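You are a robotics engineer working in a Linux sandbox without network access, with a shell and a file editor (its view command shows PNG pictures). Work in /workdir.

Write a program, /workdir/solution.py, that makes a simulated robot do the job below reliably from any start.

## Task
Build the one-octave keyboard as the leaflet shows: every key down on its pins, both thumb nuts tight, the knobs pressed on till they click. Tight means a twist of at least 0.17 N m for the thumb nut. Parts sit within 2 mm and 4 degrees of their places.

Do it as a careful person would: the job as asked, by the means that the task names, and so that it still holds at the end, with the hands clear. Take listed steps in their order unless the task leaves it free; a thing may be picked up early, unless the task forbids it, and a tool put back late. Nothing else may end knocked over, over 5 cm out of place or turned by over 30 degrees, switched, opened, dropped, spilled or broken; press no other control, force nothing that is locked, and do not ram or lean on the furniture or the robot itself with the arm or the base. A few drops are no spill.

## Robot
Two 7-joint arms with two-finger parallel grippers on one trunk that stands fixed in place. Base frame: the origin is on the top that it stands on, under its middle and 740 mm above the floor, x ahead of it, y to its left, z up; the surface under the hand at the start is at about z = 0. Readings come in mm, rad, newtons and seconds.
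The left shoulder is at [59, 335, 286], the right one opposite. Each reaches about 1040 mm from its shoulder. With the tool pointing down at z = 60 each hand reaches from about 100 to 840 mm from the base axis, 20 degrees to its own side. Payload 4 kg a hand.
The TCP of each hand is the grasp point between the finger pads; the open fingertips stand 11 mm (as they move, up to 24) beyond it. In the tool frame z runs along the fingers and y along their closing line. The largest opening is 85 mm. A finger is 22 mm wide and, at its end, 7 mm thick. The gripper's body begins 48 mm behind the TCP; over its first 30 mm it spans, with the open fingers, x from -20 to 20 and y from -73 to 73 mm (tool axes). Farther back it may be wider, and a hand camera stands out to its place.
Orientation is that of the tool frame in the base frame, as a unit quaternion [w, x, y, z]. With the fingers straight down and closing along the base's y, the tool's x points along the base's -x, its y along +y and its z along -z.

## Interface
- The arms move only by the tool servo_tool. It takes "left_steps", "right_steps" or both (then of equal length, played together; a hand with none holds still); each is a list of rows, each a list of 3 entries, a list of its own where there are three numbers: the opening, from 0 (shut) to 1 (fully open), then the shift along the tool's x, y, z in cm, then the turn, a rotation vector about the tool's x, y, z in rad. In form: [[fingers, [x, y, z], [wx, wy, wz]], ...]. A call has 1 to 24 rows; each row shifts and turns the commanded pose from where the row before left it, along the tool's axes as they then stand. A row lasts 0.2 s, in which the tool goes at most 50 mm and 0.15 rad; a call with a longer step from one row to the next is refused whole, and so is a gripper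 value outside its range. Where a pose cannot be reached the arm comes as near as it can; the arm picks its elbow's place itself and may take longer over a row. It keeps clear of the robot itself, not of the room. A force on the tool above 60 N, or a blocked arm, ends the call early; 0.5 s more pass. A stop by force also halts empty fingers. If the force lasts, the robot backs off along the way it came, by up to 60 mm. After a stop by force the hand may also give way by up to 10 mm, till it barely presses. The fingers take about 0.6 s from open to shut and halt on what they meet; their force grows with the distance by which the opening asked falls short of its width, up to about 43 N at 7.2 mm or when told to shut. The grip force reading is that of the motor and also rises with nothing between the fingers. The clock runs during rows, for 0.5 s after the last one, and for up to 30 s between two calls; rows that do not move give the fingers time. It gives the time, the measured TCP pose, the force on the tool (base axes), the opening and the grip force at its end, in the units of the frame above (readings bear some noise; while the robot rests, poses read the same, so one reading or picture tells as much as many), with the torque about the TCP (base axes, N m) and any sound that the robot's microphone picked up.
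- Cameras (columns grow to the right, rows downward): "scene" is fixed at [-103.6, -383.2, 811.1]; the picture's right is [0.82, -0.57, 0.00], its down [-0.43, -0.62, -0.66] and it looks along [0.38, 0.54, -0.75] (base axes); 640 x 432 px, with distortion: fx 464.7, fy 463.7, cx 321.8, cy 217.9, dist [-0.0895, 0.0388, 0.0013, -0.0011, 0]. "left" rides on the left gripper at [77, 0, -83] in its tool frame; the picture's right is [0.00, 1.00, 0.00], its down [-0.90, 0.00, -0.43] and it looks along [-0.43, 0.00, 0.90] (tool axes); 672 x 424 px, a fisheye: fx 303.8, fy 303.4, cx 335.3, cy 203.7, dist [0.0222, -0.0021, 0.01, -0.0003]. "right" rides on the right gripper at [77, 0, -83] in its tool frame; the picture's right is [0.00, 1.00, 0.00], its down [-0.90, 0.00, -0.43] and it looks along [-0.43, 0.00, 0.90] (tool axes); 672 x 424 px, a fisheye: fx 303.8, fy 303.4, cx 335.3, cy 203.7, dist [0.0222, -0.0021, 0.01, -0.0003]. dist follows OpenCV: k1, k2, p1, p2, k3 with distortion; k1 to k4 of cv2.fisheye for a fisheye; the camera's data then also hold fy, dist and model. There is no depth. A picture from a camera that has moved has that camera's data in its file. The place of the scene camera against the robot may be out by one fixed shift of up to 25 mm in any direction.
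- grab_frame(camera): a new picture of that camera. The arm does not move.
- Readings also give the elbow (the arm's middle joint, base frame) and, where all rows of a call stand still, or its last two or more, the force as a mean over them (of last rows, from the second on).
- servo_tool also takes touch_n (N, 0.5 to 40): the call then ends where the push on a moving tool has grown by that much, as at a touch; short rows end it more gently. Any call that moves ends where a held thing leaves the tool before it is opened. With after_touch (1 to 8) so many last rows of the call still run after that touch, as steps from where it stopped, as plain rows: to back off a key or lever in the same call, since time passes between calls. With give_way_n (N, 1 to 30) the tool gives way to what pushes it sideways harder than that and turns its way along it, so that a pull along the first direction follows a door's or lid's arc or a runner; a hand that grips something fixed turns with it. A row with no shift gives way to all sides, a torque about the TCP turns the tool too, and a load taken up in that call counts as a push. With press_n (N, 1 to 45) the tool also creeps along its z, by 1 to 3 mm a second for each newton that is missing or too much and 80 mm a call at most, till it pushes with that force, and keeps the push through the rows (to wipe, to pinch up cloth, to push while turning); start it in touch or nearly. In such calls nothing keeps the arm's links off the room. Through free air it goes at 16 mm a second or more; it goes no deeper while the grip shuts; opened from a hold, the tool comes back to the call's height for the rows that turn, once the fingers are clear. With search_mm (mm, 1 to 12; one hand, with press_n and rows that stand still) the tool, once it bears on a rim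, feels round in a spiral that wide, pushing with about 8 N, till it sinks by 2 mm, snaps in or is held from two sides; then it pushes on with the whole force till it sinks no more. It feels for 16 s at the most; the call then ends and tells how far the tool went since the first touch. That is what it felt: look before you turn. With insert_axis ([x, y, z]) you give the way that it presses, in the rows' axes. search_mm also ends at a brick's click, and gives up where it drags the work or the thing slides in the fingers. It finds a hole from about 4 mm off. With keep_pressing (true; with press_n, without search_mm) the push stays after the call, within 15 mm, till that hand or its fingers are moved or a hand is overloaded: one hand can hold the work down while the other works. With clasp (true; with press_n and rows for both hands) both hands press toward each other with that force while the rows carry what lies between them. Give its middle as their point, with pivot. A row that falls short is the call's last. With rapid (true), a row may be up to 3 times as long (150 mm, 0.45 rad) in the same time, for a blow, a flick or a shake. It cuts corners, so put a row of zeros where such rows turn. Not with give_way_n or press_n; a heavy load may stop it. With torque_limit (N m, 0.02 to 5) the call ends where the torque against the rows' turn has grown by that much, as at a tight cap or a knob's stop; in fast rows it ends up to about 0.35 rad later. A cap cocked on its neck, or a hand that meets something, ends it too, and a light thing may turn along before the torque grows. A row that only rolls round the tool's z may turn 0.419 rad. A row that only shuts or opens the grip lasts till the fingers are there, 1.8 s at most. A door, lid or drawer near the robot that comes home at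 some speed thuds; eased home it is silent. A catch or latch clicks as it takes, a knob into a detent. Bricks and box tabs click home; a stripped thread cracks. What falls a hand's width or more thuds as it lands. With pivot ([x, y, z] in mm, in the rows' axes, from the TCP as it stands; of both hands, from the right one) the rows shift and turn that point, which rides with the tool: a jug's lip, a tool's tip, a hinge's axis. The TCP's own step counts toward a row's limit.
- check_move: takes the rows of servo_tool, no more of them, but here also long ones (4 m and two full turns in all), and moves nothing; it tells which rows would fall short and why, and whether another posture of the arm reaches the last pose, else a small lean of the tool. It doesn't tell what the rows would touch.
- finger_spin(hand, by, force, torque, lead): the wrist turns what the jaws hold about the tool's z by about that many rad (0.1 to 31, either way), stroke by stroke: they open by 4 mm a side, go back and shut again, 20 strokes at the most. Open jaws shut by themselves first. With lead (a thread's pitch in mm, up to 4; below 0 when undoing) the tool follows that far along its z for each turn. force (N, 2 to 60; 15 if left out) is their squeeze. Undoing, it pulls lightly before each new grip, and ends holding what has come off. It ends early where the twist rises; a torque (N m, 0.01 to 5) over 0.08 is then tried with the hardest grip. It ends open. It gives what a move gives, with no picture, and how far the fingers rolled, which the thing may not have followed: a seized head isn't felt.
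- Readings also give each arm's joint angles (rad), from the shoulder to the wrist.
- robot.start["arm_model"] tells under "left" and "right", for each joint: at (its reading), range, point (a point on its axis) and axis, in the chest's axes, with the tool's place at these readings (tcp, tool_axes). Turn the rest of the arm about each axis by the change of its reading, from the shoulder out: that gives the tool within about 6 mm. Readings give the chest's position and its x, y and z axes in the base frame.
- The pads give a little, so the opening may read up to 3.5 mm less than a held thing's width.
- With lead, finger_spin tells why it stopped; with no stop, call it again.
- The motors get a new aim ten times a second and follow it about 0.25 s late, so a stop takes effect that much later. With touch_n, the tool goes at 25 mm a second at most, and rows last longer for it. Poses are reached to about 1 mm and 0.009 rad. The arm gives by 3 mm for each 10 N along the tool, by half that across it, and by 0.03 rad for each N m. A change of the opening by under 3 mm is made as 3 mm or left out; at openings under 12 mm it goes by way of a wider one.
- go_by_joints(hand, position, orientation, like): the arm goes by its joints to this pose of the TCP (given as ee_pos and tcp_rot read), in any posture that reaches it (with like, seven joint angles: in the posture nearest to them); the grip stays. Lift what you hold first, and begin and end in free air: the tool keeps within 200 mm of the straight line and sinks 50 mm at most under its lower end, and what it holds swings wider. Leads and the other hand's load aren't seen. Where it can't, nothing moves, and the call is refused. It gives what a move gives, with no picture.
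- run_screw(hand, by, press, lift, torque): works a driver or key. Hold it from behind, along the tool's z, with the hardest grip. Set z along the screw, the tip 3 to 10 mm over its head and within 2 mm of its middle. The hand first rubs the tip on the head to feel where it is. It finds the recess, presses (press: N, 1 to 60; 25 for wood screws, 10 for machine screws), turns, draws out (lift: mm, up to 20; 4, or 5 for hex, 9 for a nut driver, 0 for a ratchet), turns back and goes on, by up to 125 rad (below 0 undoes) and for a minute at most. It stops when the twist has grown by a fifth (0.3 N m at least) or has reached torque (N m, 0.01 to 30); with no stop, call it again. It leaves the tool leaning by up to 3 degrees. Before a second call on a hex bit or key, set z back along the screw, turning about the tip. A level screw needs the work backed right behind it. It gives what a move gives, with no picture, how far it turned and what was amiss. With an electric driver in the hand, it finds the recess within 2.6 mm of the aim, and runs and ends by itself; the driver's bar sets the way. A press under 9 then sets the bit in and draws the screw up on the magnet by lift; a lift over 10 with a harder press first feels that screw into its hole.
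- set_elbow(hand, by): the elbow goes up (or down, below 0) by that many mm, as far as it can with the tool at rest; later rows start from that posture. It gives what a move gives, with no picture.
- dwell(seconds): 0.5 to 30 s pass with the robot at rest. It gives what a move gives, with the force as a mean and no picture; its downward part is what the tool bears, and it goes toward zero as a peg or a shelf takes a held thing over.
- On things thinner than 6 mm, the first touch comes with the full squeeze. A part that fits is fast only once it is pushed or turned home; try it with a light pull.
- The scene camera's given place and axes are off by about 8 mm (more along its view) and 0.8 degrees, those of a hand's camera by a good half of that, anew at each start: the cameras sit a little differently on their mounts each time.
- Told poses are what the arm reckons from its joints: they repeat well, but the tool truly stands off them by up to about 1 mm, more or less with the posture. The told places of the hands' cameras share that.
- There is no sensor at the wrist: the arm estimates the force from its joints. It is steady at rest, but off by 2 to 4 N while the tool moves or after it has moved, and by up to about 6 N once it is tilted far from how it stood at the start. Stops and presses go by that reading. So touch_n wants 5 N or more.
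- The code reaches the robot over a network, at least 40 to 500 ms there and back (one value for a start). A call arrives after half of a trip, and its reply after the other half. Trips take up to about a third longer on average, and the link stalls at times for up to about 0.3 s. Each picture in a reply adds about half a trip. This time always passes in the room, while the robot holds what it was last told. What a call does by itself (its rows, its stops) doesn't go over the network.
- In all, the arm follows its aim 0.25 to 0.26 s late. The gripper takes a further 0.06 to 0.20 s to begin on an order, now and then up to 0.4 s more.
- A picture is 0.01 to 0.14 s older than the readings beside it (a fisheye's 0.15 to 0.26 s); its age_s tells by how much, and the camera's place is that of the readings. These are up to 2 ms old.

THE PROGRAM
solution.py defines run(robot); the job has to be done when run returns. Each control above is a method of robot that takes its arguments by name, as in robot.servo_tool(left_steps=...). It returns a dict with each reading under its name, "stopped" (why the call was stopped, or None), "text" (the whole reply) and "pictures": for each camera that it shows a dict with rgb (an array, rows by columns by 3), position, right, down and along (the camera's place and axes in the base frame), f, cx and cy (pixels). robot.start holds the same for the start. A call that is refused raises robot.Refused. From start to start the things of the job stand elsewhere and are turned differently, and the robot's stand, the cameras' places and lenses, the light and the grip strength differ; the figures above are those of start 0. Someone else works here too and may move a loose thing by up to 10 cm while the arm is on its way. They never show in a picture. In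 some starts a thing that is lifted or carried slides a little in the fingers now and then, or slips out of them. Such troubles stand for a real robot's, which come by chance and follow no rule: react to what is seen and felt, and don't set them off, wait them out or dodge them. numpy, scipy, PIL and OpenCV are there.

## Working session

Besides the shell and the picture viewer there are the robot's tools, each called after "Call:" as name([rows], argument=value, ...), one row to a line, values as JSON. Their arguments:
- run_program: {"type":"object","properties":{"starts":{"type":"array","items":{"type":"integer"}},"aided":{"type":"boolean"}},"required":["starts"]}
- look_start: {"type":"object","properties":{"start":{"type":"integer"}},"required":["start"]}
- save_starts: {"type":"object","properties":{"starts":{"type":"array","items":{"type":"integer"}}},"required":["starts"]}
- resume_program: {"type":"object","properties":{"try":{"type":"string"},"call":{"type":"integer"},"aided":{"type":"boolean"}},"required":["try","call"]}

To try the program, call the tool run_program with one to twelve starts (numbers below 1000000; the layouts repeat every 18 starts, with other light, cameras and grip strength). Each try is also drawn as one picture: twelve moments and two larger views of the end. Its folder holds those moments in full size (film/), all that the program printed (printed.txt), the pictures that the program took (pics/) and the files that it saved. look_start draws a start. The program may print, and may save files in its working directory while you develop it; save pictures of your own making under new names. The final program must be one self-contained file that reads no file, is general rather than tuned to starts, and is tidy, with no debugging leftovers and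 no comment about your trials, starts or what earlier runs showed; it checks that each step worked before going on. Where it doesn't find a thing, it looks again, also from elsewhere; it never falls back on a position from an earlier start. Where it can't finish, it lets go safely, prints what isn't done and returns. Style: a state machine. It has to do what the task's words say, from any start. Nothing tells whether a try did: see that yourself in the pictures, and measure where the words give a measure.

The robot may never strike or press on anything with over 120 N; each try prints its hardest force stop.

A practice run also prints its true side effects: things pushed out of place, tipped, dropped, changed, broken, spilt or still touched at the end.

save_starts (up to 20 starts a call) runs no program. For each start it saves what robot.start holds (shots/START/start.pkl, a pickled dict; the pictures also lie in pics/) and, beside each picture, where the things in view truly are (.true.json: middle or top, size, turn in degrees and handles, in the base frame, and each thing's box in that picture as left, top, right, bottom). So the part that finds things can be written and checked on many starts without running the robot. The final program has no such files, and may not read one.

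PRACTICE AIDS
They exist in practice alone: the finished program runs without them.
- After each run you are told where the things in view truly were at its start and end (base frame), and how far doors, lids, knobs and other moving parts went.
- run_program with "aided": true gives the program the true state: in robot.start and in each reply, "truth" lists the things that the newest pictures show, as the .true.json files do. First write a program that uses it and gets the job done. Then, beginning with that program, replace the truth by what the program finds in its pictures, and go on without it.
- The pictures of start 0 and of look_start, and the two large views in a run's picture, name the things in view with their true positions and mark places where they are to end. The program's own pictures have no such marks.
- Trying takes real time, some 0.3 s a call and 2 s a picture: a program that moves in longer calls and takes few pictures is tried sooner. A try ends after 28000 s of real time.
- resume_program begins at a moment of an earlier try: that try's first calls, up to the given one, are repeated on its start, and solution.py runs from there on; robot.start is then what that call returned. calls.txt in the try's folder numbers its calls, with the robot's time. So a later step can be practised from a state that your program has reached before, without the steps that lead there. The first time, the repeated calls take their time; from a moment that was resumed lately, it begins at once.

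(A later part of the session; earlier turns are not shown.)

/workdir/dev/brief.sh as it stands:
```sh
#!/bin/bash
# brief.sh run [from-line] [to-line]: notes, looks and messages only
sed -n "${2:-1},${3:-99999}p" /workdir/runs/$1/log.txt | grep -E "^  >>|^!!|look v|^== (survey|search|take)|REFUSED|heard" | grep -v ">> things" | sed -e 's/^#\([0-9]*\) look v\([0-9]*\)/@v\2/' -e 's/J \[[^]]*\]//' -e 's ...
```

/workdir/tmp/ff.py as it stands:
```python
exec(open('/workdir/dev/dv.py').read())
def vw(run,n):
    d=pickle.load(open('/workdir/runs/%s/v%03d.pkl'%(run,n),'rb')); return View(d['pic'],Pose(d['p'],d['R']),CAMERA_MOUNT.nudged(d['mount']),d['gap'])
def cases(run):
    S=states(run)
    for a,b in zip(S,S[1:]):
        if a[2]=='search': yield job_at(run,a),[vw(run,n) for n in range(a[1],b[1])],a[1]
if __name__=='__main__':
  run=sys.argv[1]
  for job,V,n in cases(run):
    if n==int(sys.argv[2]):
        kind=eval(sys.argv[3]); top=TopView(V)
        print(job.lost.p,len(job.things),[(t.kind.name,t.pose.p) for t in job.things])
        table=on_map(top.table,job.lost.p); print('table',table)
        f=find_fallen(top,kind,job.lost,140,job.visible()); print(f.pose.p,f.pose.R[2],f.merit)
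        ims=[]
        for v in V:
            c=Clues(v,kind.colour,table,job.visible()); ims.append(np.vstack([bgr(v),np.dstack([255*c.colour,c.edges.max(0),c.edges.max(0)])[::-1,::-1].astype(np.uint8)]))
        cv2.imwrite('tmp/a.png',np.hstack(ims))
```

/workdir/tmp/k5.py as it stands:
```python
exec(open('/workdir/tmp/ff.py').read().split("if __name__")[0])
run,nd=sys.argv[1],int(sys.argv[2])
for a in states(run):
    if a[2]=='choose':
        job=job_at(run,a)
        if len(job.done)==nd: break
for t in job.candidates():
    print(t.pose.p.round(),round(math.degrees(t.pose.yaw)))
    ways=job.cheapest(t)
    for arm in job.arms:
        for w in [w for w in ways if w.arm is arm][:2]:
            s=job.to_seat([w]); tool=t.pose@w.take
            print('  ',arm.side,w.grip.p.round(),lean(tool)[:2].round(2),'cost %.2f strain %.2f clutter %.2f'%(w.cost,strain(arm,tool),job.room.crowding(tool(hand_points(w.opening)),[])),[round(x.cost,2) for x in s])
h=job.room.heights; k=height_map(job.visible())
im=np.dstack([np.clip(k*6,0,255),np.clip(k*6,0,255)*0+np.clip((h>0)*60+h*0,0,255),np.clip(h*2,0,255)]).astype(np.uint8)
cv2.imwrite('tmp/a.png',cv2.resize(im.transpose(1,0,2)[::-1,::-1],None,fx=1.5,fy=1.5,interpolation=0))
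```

```bash
cd /workdir && W=250 dev/brief.sh 017_start0 | grep -E "chosen|!!|searched|seen" | sed -e 's/^.*>> //' -e 's/  */ /g' | sed -n 1,34p | cut -c1-200; python tmp/k5.py 017_start0 3 2>&1 | tail -1 >/dev/null; n=$(grep -n "F: something" runs/017_start0/log.txt | head -1 | cut -d: -f1); sed -n "$((n-8)),$((n))p" runs/017_start0/log.txt | sed -e 's/ J \[[^]]*\]//' | cut -c1-150
```

```text
chosen white key C left <white key0 [ 313.71 -130.62 0.91] yaw -94.8 up [0. 0. 1.] m0.76> grip [-3. 15. 33.] lean [-0. -0.] open 31 rel 0 cost 0.04
seen <white key0 [ 312.86 -131.51 0.45] yaw -94.5 up [0. 0. 1.] m0.87> [ 0.96 -0.77 -0.46 -0.05 0. 5. ]
!! HOOK drops at [311.54 -47.76 70.87] yaw -93.7 up [0. 0.01 1. ]
!! white key C: it slipped from the fingers
searched <white key0 [314.53 -47.28 -0.69] yaw -90.4 up [-0. -0. 1.] m0.68> 0 False
chosen white key C left <white key0 [ 340.38 -255.11 -0.18] yaw -87.9 up [ 0. -0. 1.] m0.79> grip [-3. 15. 33.] lean [-0.36 0. ] open 35 rel 0 cost 2.52
seen <white key0 [ 340.05 -254.23 -0.21] yaw -87.9 up [ 0. -0. 1.] m0.78> [-0.89 -0.3 -0.03 0.43 -0.03 1.31]
!! white key C: set down, to be gripped anew
chosen white key C left <white key0 [ 462. -176. 0.] yaw -45.0 up [0. 0. 1.] m1.00> grip [-3. 15. 33.] lean [0. 0.] open 31 rel 0 cost 0.11
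seen <white key0 [ 462.1 -175.91 0.06] yaw -44.9 up [ 0. -0. 1.] m0.88> [ 0.01 0.13 0.06 -0.01 -0.01 1.85]
chosen white key D left <white key1 [ 192. -132.73 0.81] yaw 7.9 up [ 0. -0. 1.] m0.65> grip [ 0. 15. 33.] lean [-0. 0.] open 25 rel 2 cost 0.34
seen <white key1 [ 191.06 -132.42 0.31] yaw 7.9 up [ 0. -0. 1.] m0.87> [-0.88 0.44 -0.5 0.14 -0.02 0.34]
chosen white key E left <white key2 [ 337.52 -195.18 -0.06] yaw -86.4 up [0. 0. 1.] m0.75> grip [ 3. 15. 33.] lean [-0. -0.] open 31 rel 2 cost 0.14
seen <white key2 [ 336.89 -194.99 0.57] yaw -86.5 up [0. 0. 1.] m0.87> [-0.22 -0.61 0.63 0.64 -0.02 -0.91]
!! HOOK drops at [ 343.62 -185.14 79.69] yaw -86.7 up [-0.28 0.21 0.93]
!! white key E: it slipped from the fingers
searched <white key2 [ 349.61 -186.13 0.41] yaw -89.2 up [-0. -0. 1.] m0.78> 0 False
chosen white key E left <white key2 [ 349.61 -186.13 0.41] yaw -89.2 up [-0. -0. 1.] m0.78> grip [ 3. 15. 33.] lean [0. 0.] open 31 rel 2 cost 0.14
seen <white key2 [ 349.02 -185.92 0.4 ] yaw -89.1 up [-0. -0. 1.] m0.87> [-0.23 -0.59 -0.01 0.27 -0.01 1.02]
chosen white key F left <white key0 [314.53 -47.28 -0.69] yaw -90.4 up [-0. -0. 1.] m0.68> grip [-3. 1. 35.] lean [0.35 0.5 ] open 35 rel 7 cost 9.77
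seen <white key0 [314.31 -47.75 0.06] yaw -90.4 up [ 0. -0. 1.] m0.65> [ 0.47 -0.21 0.75 -0.06 -0.77 0.47]
!! white key F: something is in the way of the fingers
chosen white key F left <white key0 [314.31 -47.75 0.06] yaw -90.4 up [ 0. -0. 1.] m1.00> grip [-3. 1. 35.] lean [-0.35 -0.5 ] open 35 rel 7 cost 12.91
seen <white key0 [314.02 -47.76 -0.19] yaw -90.3 up [ 0. -0. 1.] m0.73> [ 0.01 -0.29 -0.25 -0.11 -0.29 1.51]
!! white key F: something is in the way of the fingers
chosen white key F left <white key0 [314.02 -47.76 -0.19] yaw -90.3 up [ 0. -0. 1.] m1.00> grip [-3. 7. 34.] lean [0.34 0.74] open 35 rel 7 cost 21.10
seen <white key0 [314.58 -47.47 0.21] yaw -90.4 up [ 0. -0. 1.] m0.61> [-0.3 0.56 0.4 -0.17 -0.46 -1.97]
!! white key F: something is in the way of the fingers
chosen white key F left <white key0 [314.58 -47.47 0.21] yaw -90.4 up [ 0. -0. 1.] m1.00> grip [-3. -7. 35.] lean [ 0.35 -0.49] open 35 rel 0 cost 23.34 -> [ 402. -180. 0.] yaw -90.0 up [0. 0. 1.] lea
seen <white key0 [314.19 -47.42 0.1 ] yaw -90.4 up [0. 0. 1.] m0.70> [-0.05 -0.39 -0.11 0.9 -0.54 1.33]
!! white key F: something is in the way of the fingers
chosen white key F left <white key0 [314.19 -47.42 0.1 ] yaw -90.4 up [0. 0. 1.] m1.00> grip [-3. -7. 35.] lean [-0.35 0.49] open 35 rel 0 cost 29.60 -> [ 402. -180. 0.] yaw -90.0 up [0. 0. 1.] lean [
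seen <white key0 [314.3 -47.32 0.49] yaw -90.4 up [ 0. -0. 1.] m0.72> [-0.1 0.11 0.39 -0.21 -0.4 -0.51]
!! white key F: something is in the way of the fingers
#219 l 10 rows  t=328.1 [342.2, -68.1, 79.2] F [0.0, -1.0, -2.6] gap 34.8/0 
#220 look v035
  >> seen <white key0 [314.31 -47.75   0.06] yaw -90.4 up [ 0. -0.  1.] m0.65> [ 0.47 -0.21  0.75 -0.06 -0.77  0.47]
== grip (3 done) real 597 cpu 73
#221 l 2 rows {'touch_n': 9} t=330.9 [325.7, -57.6, 50.4] F [0.6, -0.7, -1.9] gap 34.8/0 
#222 l 2 rows {'touch_n': 9} t=332.3 [318.3, -53.2, 39.7] F [2.4, -1.2, 4.2] gap 35.2/1 
#223 l 2 rows {'touch_n': 9} t=333.5 [318.5, -53.3, 39.5] F [-0.2, -1.1, 0.0] gap 34.8/0 ["stopped in row 2 (left hand): the force on the tool changed
#224 l 3 rows  t=334.7 [344.4, -70.4, 84.6] F [0.5, -1.1, -2.1] gap 34.8/0 
!! white key F: something is in the way of the fingers
```

```bash
cd /workdir && wc -l src/*.py
```

```text
    82 src/a_geom.py
   292 src/b_vision.py
   204 src/c_models.py
    22 src/d_calib.py
   199 src/e_arm.py
   423 src/f_find.py
   252 src/g_plan.py
   568 src/h_job.py
  2042 total
```

```bash
cd /workdir && cat src/h_job.py
```

```text
# ---------------------------------------------------------------- the job

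SURVEY_HEIGHT, TRAVEL_HEIGHT, CARRY_HEIGHT = 300.0, 125.0, 42.0
SURVEY_STOPS = [(290, -1.15, 0.5), (470, -0.75, 0.6), (400, -0.15, 0.5), (420, 0.45, 0.4), (300, 1.0, 0.4)]
CLOSE_STOPS = [(1.0, 147), (2.6, 117), (4.2, 147)]
TOUCH, NUT_TORQUE, CARRY_STRIDE = 9, 0.25, 22
SLIDE_LEADS = (0.13, 0.08, 0.3, 0.03)      # for each try to fit a part, how clear a slide in the fingers has to be
MOST_SETBACKS, DETOUR_COST = 16, 4.0


def note(*words):
    pass


class Job:
    """The state machine: each state does its work, checks it and returns the next state."""

    def __init__(self, robot):
        self.robot = robot
        self.arms = [Arm(robot, "left"), Arm(robot, "right")]
        self.parked = set()
        self.room, self.things, self.views = Room(), [], []
        self.case = None
        self.built, self.done = CASE, []
        self.grasp = self.path = None
        self.held = self.gripped = None     # the part's pose in the tool's frame, now and when it was taken
        self.lost = None        # where a part that has to be looked for was last
        self.home = False       # whether the part was felt or heard to go home
        self.setbacks = self.surveys = self.shifts = self.tries = self.retries = 0

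    # ---- helpers

    @property
    def step(self):
        return STEPS[len(self.done)]

    @property
    def arm(self):
        return self.grasp.arm

    @property
    def ready_arms(self):
        return [arm for arm in self.arms if arm.calibrated]

    @property
    def wanted(self):
        return [step.kind for step in STEPS[len(self.done):]]

    @property
    def stage(self):
        """The steps that the case has to stand right for: first the keys, then all the rest."""
        return [step for step in STEPS[len(self.done):] if (step.kind in KEY_KINDS) == (self.step.kind in KEY_KINDS)]

    def candidates(self):
        """The things that may serve for this step. A white key of which there is one too many may be misread."""
        kinds = [thing.kind for thing in self.things]
        surplus = [thing for thing in self.things if kinds.count(thing.kind) > self.wanted.count(thing.kind)
                   and thing.kind in WHITE_KINDS and thing.merit < 1]
        if surplus and self.step.kind in WHITE_KINDS and self.step.kind not in kinds:
            min(surplus, key=lambda thing: thing.merit).kind = self.step.kind
        return [thing for thing in self.things if thing.kind is self.step.kind]

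    def loose(self, but=None):
        return [(thing.kind.shape, thing.pose) for thing in self.things if thing is not but]

    def visible(self, but=None):
        return self.loose(but) + [(self.built, self.case)]

    def around_case(self, but=None):
        return self.loose(but) + [(TRUNK, Pose())]

    def obstacles(self, but=None):
        return self.around_case(but) + ([] if self.case is None else [(self.built, self.case), (PINS, self.case)])

    def setback(self, reason, state):
        print(f"{self.step.name}: {reason}")
        self.setbacks += 1
        return state if self.setbacks <= MOST_SETBACKS else self.finish

    def route(self, arm, goal, height, body=None, but=None):
        """A path that the arm can follow, or None."""
        body = hand_points(arm.opening) if body is None else body
        swing = arm.swing(goal)
        for goal_swing in (swing, swing + (2 * math.pi if swing < 2.9 else -2 * math.pi)):
            if -1.5 < goal_swing < 7.3:
                path = plan_route(arm, self.room, self.obstacles(but), goal, goal_swing, body, height)
                if arm.can_follow(path):
                    return path
        return None

    def travel(self, arm, goal, height):
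        path = self.route(arm, goal, height)
        self.parked.discard(arm)
        return path is not None and arm.follow(path, rest=2)

    def park(self, arm):
        if arm not in self.parked:
            swings = sorted((0.6, 1.8, 2.9, 4.0, 5.2), key=lambda swing: abs(swing - arm.winding()))
            goals = [arm.facing(340, 1.2, SURVEY_HEIGHT, swing) for swing in swings]
            if any(self.travel(arm, goal, height) for height in (220, 0) for goal in goals):
                if arm.flipped or arm.joints[1] < -0.1 or abs(arm.joints[2]) > 0.9:
                    arm.straighten()
            self.parked.add(arm)

    def use(self, arm):
        """Gets the other arm out of the way."""
        self.park(self.arms[arm is self.arms[0]])

    def view_closely(self, arm, point, beyond):
        """Pictures of a spot from three sides, each from as low as there is room for."""
        self.use(arm)
        if arm.gap < FULL_OPENING - 5:
            self.travel(arm, arm.within_reach(arm.tool.raised(max(0, 160 - arm.tool.p[2]))), 0)
        arm.opening, views = FULL_OPENING, []
        for swing, lowest in CLOSE_STOPS:
            yaw = arm.polar(point)[1] + arm.sign * swing
            x, y = point[:2] + beyond * vec(math.cos(yaw), math.sin(yaw))
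            inward = unit((arm.shoulder - point) * (1, 1, 0))
            for higher, nearer in sorted(product((0, 40, 80, 130), (0, 55, 110)), key=sum):
                goal = arm.within_reach(hand_pose(x, y, lowest + higher, yaw).shifted(nearer * inward))
                body = goal.raised(-12)(hand_points(FULL_OPENING))
                if strain(arm, goal) < math.inf and self.room.crowding(body, self.obstacles()) < 1:
                    if self.travel(arm, goal, 200 if norm(goal.p - arm.tool.p) > 150 else 0):
                        views.append(arm.look())
                    break
        return views

    def back_off(self):
        self.arm.move(self.arm.within_reach(self.arm.tool.backed(LOOK_HEIGHT)))

    def over_goal(self, height):
        """The tool's pose with the held part this high over where it is going."""
        goal = self.grasp.rest or self.case @ self.grasp.seat
        return goal.raised(height) @ self.held.inv()

    def bring(self, clearance):
        """Takes the held part to this height over where it is going."""
        arm, goal = self.arm, self.over_goal(clearance)
        body = cargo_points(self.grasp.thing.kind, self.held, self.grasp.width)
        hanging = max(tool.p[2] - tool(body)[:, 2].min() for tool in (arm.tool, goal))
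        height = max(CARRY_HEIGHT + hanging, goal.p[2] + 6, arm.tool.p[2] + 30)
        path = self.route(arm, goal.raised(6), height, body)
        return path is not None and arm.follow(path, stride=CARRY_STRIDE) and arm.move(goal, rest=2, touch_n=TOUCH)

    def lost_grip(self):
        return self.arm.gap < self.grasp.width - 4.5

    def mislay(self, thing, reason):
        self.things.remove(thing)
        self.lost = thing.pose
        return self.setback(reason, self.search)

    # ---- states that find things

    def start(self):
        for arm in self.arms[::-1]:
            if arm.flipped or arm.joints[1] < -0.1 or abs(arm.joints[2]) > 1.1:
                self.park(arm)
        return self.survey

    def survey(self):
        self.views = []
        shift = (0, 0.2, -0.2)[self.surveys % 3]
        self.surveys += 1
        for arm in self.arms:
            self.use(arm)
            if arm.tool.p[2] < 200:
                self.travel(arm, arm.within_reach(arm.tool.raised(200 - arm.tool.p[2])), 0)
            arm.opening = FULL_OPENING
            for radius, azimuth, swing in SURVEY_STOPS[::arm.sign]:
                if self.travel(arm, arm.facing(radius, azimuth + shift, SURVEY_HEIGHT, swing, -0.25), SURVEY_HEIGHT):
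                    self.views.append((arm, arm.look()))
        if not any(arm.calibrated or self.case is None for arm, _ in self.views):
            return self.setback("no hand could look around", self.survey)
        return self.calibrate if self.case is None else self.take_stock

    def calibrate(self):
        for self.case in TopView([view for _, view in self.views]).search(case_pattern([]), 120, 0.2)[:2]:
            found = False
            for arm in self.arms[::-1]:
                views = self.view_closely(arm, self.case.p, 37)
                mount, case, support = calibrate(views, self.case) if len(views) > 1 else (None, None, 0)
                note(arm.side, "calibrated", support, case, mount)
                if support > 0.65:
                    arm.mount, arm.calibrated, self.case, found = mount, True, case, True
                    self.views += [(arm, view) for view in views]
            if found:
                return self.take_stock
        self.case = None
        return self.setback("the case is not to be seen", self.survey)

    def take_stock(self):
        for arm, view in self.views:
            view.camera = view.tool @ arm.mount
        top, self.views = TopView([view for arm, view in self.views if arm.calibrated]), []
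        views = best_views(top.views, self.case.p) or top.views
        if merit(views, self.built, self.case) < LEAST_MERIT:
            guesses = [self.case] + top.search(case_pattern(self.done), 120, 0.2)[:3]
            fits = [fit_shape(best_views(top.views, guess.p) or views, self.built, guess, (5, 5, 0.5, 0.001, 0.001, 0.04))
                    for guess in guesses]
            self.case = max(fits, key=lambda fit: fit.support).pose
            note("case found again", self.case, [fit.support for fit in fits])
        wanted, fallen, self.things = self.wanted, [thing for thing in self.things if thing.turns or thing.propped], []
        for thing in fallen:
            if thing.kind in wanted and refit(best_views(top.views, thing.pose.p) or views, thing, []).merit > LEAST_MERIT:
                wanted.remove(thing.kind)
                self.things.append(thing)
        self.things += find_things(top, wanted, self.visible())
        self.room = Room(top.clutter(self.visible()))
        note("things", self.things)
        if not self.candidates():
            near = self.lost or Pose(MIDDLE_OF_TABLE)
            self.lost = find_fallen(top, self.step.kind, near, 300 + 100 * self.setbacks, self.visible()).pose
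            return self.setback("not to be seen", self.search)
        return self.choose

    def search(self):
        """Looks closely for a part that has fallen or been moved."""
        kind, seat = self.step.kind, self.case @ self.step.seat
        arm = min(self.ready_arms, key=lambda arm: abs(arm.polar(self.lost.p)[0] - 430) + 100 * (arm in self.parked))
        views = self.view_closely(arm, self.lost.p, 10)
        if len(views) < 2:
            return self.survey
        if self.home and on_seat(views, kind, seat, [(self.built, self.case)]):
            return self.accept
        self.things = [refit(views, thing, self.visible(thing)) if norm(thing.pose.p - self.lost.p) < 100 else thing
                       for thing in self.things]
        self.things = [thing for thing in self.things if thing.merit > LEAST_MERIT / 2]
        found = find_fallen(TopView(views), kind, self.lost, 140, self.visible())
        note("searched", found, found.turns, found.propped)
        if found.merit < LEAST_MERIT:
            return self.survey
        self.lost, self.home, off = None, False, seat.inv() @ found.pose
        if (norm(off(kind.middle)[:2]) < 2.5 and off.p[2] < kind.caught and off.tilt < 0.15
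                and (kind.round or abs(off.yaw) < 0.07) and self.grasp and self.grasp.seat and self.retries < 3):
            self.retries += 1
            self.use(self.arm)
            self.arm.opening = self.grasp.opening
            tool = self.case @ self.grasp.seat @ self.grasp.grip
            if self.travel(self.arm, tool.raised(30), TRAVEL_HEIGHT):
                if kind is not NUT_KIND:
                    return self.press
                if self.arm.settle(tool.raised(off.p[2] + 1), touch_n=TOUCH):
                    return self.tighten
                self.back_off()
        self.things.append(found)
        return self.choose

    def shift_case(self):
        """Slides the case by its rear block, because some of its seats are out of both arms' reach."""
        self.shifts += 1
        goal = better_place(self.ready_arms, self.case, self.stage, self.room, self.around_case())
        ways = [grasp for arm in self.ready_arms
                for grasp in grasps(arm, Thing(CASE_KIND, self.case), self.room, self.obstacles())]
        for self.grasp in sorted(ways, key=lambda way: way.cost + strain(way.arm, goal @ way.grip))[:8]:
            arm, take, put = self.arm, self.case @ self.grasp.grip, goal @ self.grasp.grip
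            self.use(arm)
            arm.opening = self.grasp.opening
            path = self.route(arm, take.backed(LOOK_HEIGHT), TRAVEL_HEIGHT)
            note("shift", goal, self.grasp)
            if path and arm.can_follow(path + [take, put, put.backed(LOOK_HEIGHT)]):
                self.parked.discard(arm)
                if arm.follow(path) and arm.settle(take.backed(25)) and arm.settle(take, touch_n=TOUCH):
                    arm.set_opening(0)
                    arm.move(put, touch_n=25)
                    self.case = self.case.nudged(self.case.twist_to(arm.tool @ self.grasp.grip.inv()) * (1, 1, 0, 0, 0, 1))
                    arm.set_opening(self.grasp.width + 5)
                self.back_off()
                return self.survey
        return self.choose

    # ---- states that fetch a part

    def cheapest(self, thing):
        ways = [grasp for arm in self.ready_arms for grasp in grasps(arm, thing, self.room, self.obstacles(thing))]
        for grasp in ways:
            grasp.cost += 0.5 * (grasp.arm in self.parked)
        return by_cost(ways)

    def to_seat(self, ways, thing):
        options = []
        for grasp in ways:
            if len(options) < 40:
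                seated = seatings(grasp, self.step.seat, self.built, self.case, self.room, self.around_case(thing))
                options += by_cost(self.with_winding(way) for way in seated)[:2]
        return options

    def to_table(self, ways, thing):
        known, options = self.obstacles(thing), []
        spots, sequels, costs = self.room.free_spots(known, thing.pose.p), {}, {}

        def outlook(lying, rest):
            how, where = (tuple(np.r_[pose.p, pose.R.flat].round(2)) for pose in (lying, rest))
            if how not in sequels:
                sequels[how] = self.sequels(thing, lying)
            if where not in costs:
                costs[where] = least_cost(sequels[how], rest, self.room, known)
            return costs[where]
        for grasp in ways:
            if len(options) < 60:
                options += by_cost(self.with_winding(way) for way in stagings(grasp, spots, outlook, self.room, known))[:3]
        return options

    def sequels(self, thing, lying):
        """The grasps that can go on with the thing once it lies so, wherever that may be."""
        laid = Thing(thing.kind, lying)
        ways = by_cost(Grasp(arm, laid, grip, grip, after, width, min(width + 14, FULL_OPENING), cost)
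                       for grip, width, cost, after in (grips_to_turn(laid) if laid.turns else grips_from_above(laid.kind))
                       for arm in self.ready_arms if all(pointing_down(pose @ grip, width) for pose in (lying, after)))
        return ways if laid.turns else by_cost(self.to_seat(ways, thing))

    def with_winding(self, way):
        """Adds a little for the turn of the wrist between taking and putting."""
        take, put = (way.arm.swing(pose @ way.grip) for pose in (way.thing.pose, way.rest or self.case @ way.seat))
        return replace(way, cost=way.cost + 0.1 * abs(put - take))

    def asides(self, grip):
        """Ways to set the part in the fingers down on a free spot."""
        if self.grasp.thing.kind is PANEL_KIND:
            return []
        return self.to_table([replace(self.grasp, grip=grip, seat=None)], self.grasp.thing)

    def options(self):
        """The ways to go on with this step, best first. A part that has fallen is cleared first."""
        things = self.candidates()
        fallen = [thing for thing in things if thing.turns or thing.propped]
        for group in (fallen, [thing for thing in things if thing not in fallen]):
            ways = {thing: self.cheapest(thing) for thing in group}
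            direct = by_cost(way for thing in group for way in self.to_seat(ways[thing], thing))[:14]
            yield from (way for way in direct if way.cost < DETOUR_COST)
            staged = by_cost(way for thing in group for way in self.to_table(ways[thing], thing))[:18]
            yield from by_cost([way for way in direct if way.cost >= DETOUR_COST]
                               + [replace(way, cost=way.cost + DETOUR_COST) for way in staged])

    def choose(self):
        if not self.candidates():
            return self.survey
        for arm in self.arms:
            if arm.flipped:
                self.park(arm)
        if self.shifts < 4 and not self.step.kind.round and awkwardness(self.ready_arms, self.case, self.stage) > 60:
            return self.shift_case
        for grasp in self.options():
            arm, thing = grasp.arm, grasp.thing
            self.use(arm)
            take, put = thing.pose @ grasp.take, (grasp.rest or self.case @ grasp.seat) @ grasp.grip
            look, hover = arm.within_reach(take.backed(LOOK_HEIGHT)), put.raised(thing.kind.entry + HOVER_HEIGHT)
            arm.opening = grasp.opening
            self.path = self.route(arm, look, TRAVEL_HEIGHT, but=thing)
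            onward = arm.leg(take.raised(45), hover, arm.swing(take), arm.swing(put))
            if self.path and arm.can_follow(self.path + [take, take.raised(45)] + onward + [put]):
                self.grasp = grasp
                note("chosen", self.step.name, grasp)
                return self.approach
        for arm in self.arms:
            self.park(arm)
            arm.straighten()
        return self.setback("out of reach", self.survey)

    def approach(self):
        thing = self.grasp.thing
        self.parked.discard(self.arm)
        if not self.arm.follow(self.path, rest=2):
            self.back_off()
            return self.setback("the way to it was blocked", self.survey)
        if thing.propped:
            return self.grip
        views, others = [self.arm.look()], self.visible(thing)
        if thing.turns:
            seen = refit(views, thing, others)
        else:
            rivals = identify(views, WHITE_KINDS if thing.kind in WHITE_KINDS else [thing.kind], thing.pose, others)
            seen = max(rivals, key=lambda rival: rival.merit + 0.1 * rival.resembles(thing))
        seen = right_side_up(views, seen)
        note("seen", seen, thing.pose.twist_to(seen.pose))
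        if seen.merit < LEAST_MERIT:
            return self.mislay(thing, "no longer where it was")
        same = seen.resembles(thing)
        thing.kind, thing.pose, thing.merit = seen.kind, seen.pose, 1
        return self.grip if same else self.setback("not as it was seen before", self.choose)

    def grip(self):
        arm, grasp = self.arm, self.grasp
        tool = grasp.thing.pose @ grasp.take
        if not (arm.move(tool.backed(20), touch_n=TOUCH) and arm.move(tool.backed(3), touch_n=TOUCH)
                and arm.settle(tool, touch_n=TOUCH)):
            self.back_off()
            grasp.thing.shunned.append(grasp.take)
            return self.setback("something is in the way of the fingers", self.choose)
        arm.set_opening(0)
        if abs(arm.gap - grasp.width) > 3:
            arm.set_opening(max(grasp.opening, arm.gap + 6))
            self.back_off()
            return self.mislay(grasp.thing, "the fingers did not get it")
        self.things.remove(grasp.thing)
        if arm.gap > grasp.width + 0.6 and norm(grasp.grip.twist_to(grasp.take)[3:]) > 0.1:     # it stays askew
            self.grasp = grasp = (self.asides(grasp.take) + [grasp])[0]
        self.held = self.gripped = grasp.grip.nudged(tool.twist_to(arm.tool) * (1, 0, 1, 0, 1, 0)).inv()
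        if grasp.thing.kind is PANEL_KIND:     # its stand stays behind
            self.room = self.room.adding(PANEL, grasp.thing.pose.raised(-5))
        self.tries, self.home, arm.sounds = 0, False, ""
        return self.carry

    def carry(self):
        arrived = self.bring(self.step.kind.entry + HOVER_HEIGHT)
        if self.lost_grip():
            return self.dropped
        return self.align if arrived else self.setback("could not be brought to its place", self.put_back)

    def set_down(self):
        arm, grasp = self.arm, self.grasp
        free = arm.move(self.over_goal(6), touch_n=TOUCH)
        if free:
            arm.move(self.over_goal(-0.5), touch_n=6, stride=1.5)
        if self.lost_grip():
            return self.dropped
        if not free and self.setbacks < MOST_SETBACKS:
            arm.move(self.over_goal(30))
            self.room = self.room.adding(grasp.thing.kind.shape, grasp.rest)
            return self.setback("no room to set it down", self.put_back)
        arm.set_opening(grasp.width + 9)
        self.things.append(Thing(grasp.thing.kind, grasp.rest))
        self.held = None
        self.back_off()
        return self.setback("set down, to be gripped anew", self.choose)

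    def put_back(self):
        for self.grasp in self.asides(self.held.inv()) + [replace(self.grasp, seat=None, rest=self.grasp.thing.pose)]:
            if self.bring(15):
                break
        state = self.set_down()
        return self.survey if state == self.choose else state

    def dropped(self):
        self.lost, self.held = self.arm.tool @ self.held, None
        self.back_off()
        return self.setback("it slipped from the fingers", self.search)

    # ---- states that fit a part

    def align(self):
        arm, kind = self.arm, self.step.kind
        view = arm.look()
        guess = arm.tool @ self.gripped
        fit = fit_held(view, kind, guess, SLIDE_LEADS[self.tries])
        note("held", guess.twist_to(fit.pose), fit.support, merit([view], kind.shape, fit.pose))
        if fit.support > 0.4:
            self.held = arm.tool.inv() @ fit.pose
        if self.grasp.rest:
            return self.set_down
        case = fit_shape([view], self.built, self.case, (1.5, 1.5, 0.4, 0.001, 0.001, 0.006), (5, 3, 2, 2),
                         [(kind.shape, fit.pose)])
        note("case", self.case.twist_to(case.pose), case.support, case.count)
        if fit.support <= 0.4 or case.support <= 0.4:
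            arm.move(arm.tool)
            return self.dropped if self.lost_grip() else self.setback("cannot be seen over its place", self.put_back)
        self.case = case.pose
        return self.insert

    def insert(self):
        arm, grasp, kind = self.arm, self.grasp, self.step.kind
        free = arm.settle(self.over_goal(kind.entry + 2), touch_n=TOUCH)
        if free and not kind.round:
            free = arm.move(self.over_goal(kind.caught + 4), touch_n=TOUCH)
        if free:
            arm.move(self.over_goal(grasp.release), touch_n=TOUCH, stride=3)
        if kind.round and self.tries and not self.lost_grip() and arm.tool.p[2] > self.over_goal(kind.caught).p[2]:
            arm.feel_for_hole()
        left = arm.tool.p[2] - self.over_goal(0).p[2]
        note("inserted", left, self.over_goal(left).twist_to(arm.tool), arm.force)
        if self.lost_grip():
            return self.dropped
        if left < kind.caught:
            self.tries = 0
            return self.tighten if kind is NUT_KIND else self.release
        arm.move(self.over_goal(kind.entry + HOVER_HEIGHT), rest=2)
        self.tries += 1
        return self.align if self.tries < len(SLIDE_LEADS) else self.setback("does not go on its pins", self.put_back)

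    def release(self):
        self.arm.set_opening(self.grasp.width + (8 if self.step.kind.round else 4.5))
        self.held = None
        return self.press

    def press(self):
        """Presses the part home with the shut fingers, which also feel how high it stands."""
        arm, kind, seat = self.arm, self.step.kind, self.case @ self.grasp.seat
        tool = seat @ pinch(*kind.top, heading(seat.inv() @ arm.tool), -lean(self.grasp.grip)[1], 0)
        arm.move(arm.tool.raised(tool.p[2] + kind.caught + 6 - arm.tool.p[2]), rest=0)
        arm.set_opening(0)
        arm.move(tool.raised(kind.caught))
        for force in (26, 36) if kind is KNOB_KIND else (TOUCH, 18):
            arm.move(tool.raised(-8 - force / 2), touch_n=force, stride=2.5)
            left = arm.tool.p[2] - tool.p[2]
            note("pressed", force, left, arm.force, arm.sounds)
            arm.move(tool.raised(kind.caught), rest=0)
            self.home = -3 < left < 1.8 and (kind is not KNOB_KIND or "snap" in arm.sounds or (force > 30 and left < 1))
            if self.home:
                break
        return self.check

    def tighten(self):
        """The nut is tight when a fresh try no longer turns it."""
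        arm, self.held = self.arm, None
        lowest = (self.case @ self.grasp.seat @ self.grasp.grip).p[2] + 1.5
        for _ in range(7):
            rolled, stopped = arm.spin(NUT_TORQUE)
            if "torque" in stopped and rolled < 3:
                return self.press
            if stopped and "torque" not in stopped:
                break
            if arm.tool.p[2] < lowest - 0.5:
                arm.move(arm.tool.raised(lowest - arm.tool.p[2]))
        return self.check

    def check(self):
        arm, seat = self.arm, self.case @ self.grasp.seat
        arm.move(arm.within_reach(arm.tool.raised((seat @ self.grasp.grip).p[2] + LOOK_HEIGHT - arm.tool.p[2])), rest=0)
        arm.opening = max(self.grasp.opening, 40)
        arm.move(arm.tool, rest=4)
        if self.home and on_seat([arm.look()], self.step.kind, seat, [(self.built, self.case)]):
            return self.accept
        self.lost = seat
        return self.setback("does not sit right", self.search)

    def accept(self):
        self.built = self.built.joined(self.step.kind.shape, self.step.seat.p)
        self.done.append(self.step)
        self.grasp, self.lost, self.home, self.setbacks, self.retries = None, None, False, 0, 0
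        return self.choose if len(self.done) < len(STEPS) else self.inspect

    def inspect(self):
        arm = min(self.ready_arms, key=lambda arm: abs(arm.polar(self.case.p)[0] - 430) + 200 * (arm in self.parked))
        views = self.view_closely(arm, self.case.p, 37)
        if views:
            case = fit_shape(views, self.built, self.case, (2, 2, 1, 0.002, 0.002, 0.01), (5, 3, 2, 2)).pose
            parts = {step: (step.kind.shape, case @ step.seat) for step in STEPS}
            for step in STEPS:
                others = [(CASE, case)] + [part for other, part in parts.items() if other is not step]
                if not on_seat(views, step.kind, case @ step.seat, others):
                    print(f"{step.name}: not clearly seen on its seat at the end")
        return self.finish

    def finish(self):
        if self.held is not None:
            self.put_back()
        for arm in self.arms:
            self.park(arm)
        if len(self.done) < len(STEPS):
            print("Not done:", ", ".join(step.name for step in STEPS[len(self.done):]))

    def after_trouble(self, state, trouble):
        """The state to go on with after the robot refused a call or a reckoning failed."""
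        if state == self.finish or len(self.done) == len(STEPS):
            return None if state == self.finish else self.finish
        return self.setback(repr(trouble), self.survey if self.held is None else self.put_back)


def run(robot):
    job = Job(robot)
    state = job.start
    while state:
        try:
            state = state()
        except (robot.Refused, ValueError, IndexError, cv2.error) as trouble:
            state = job.after_trouble(state, trouble)
```

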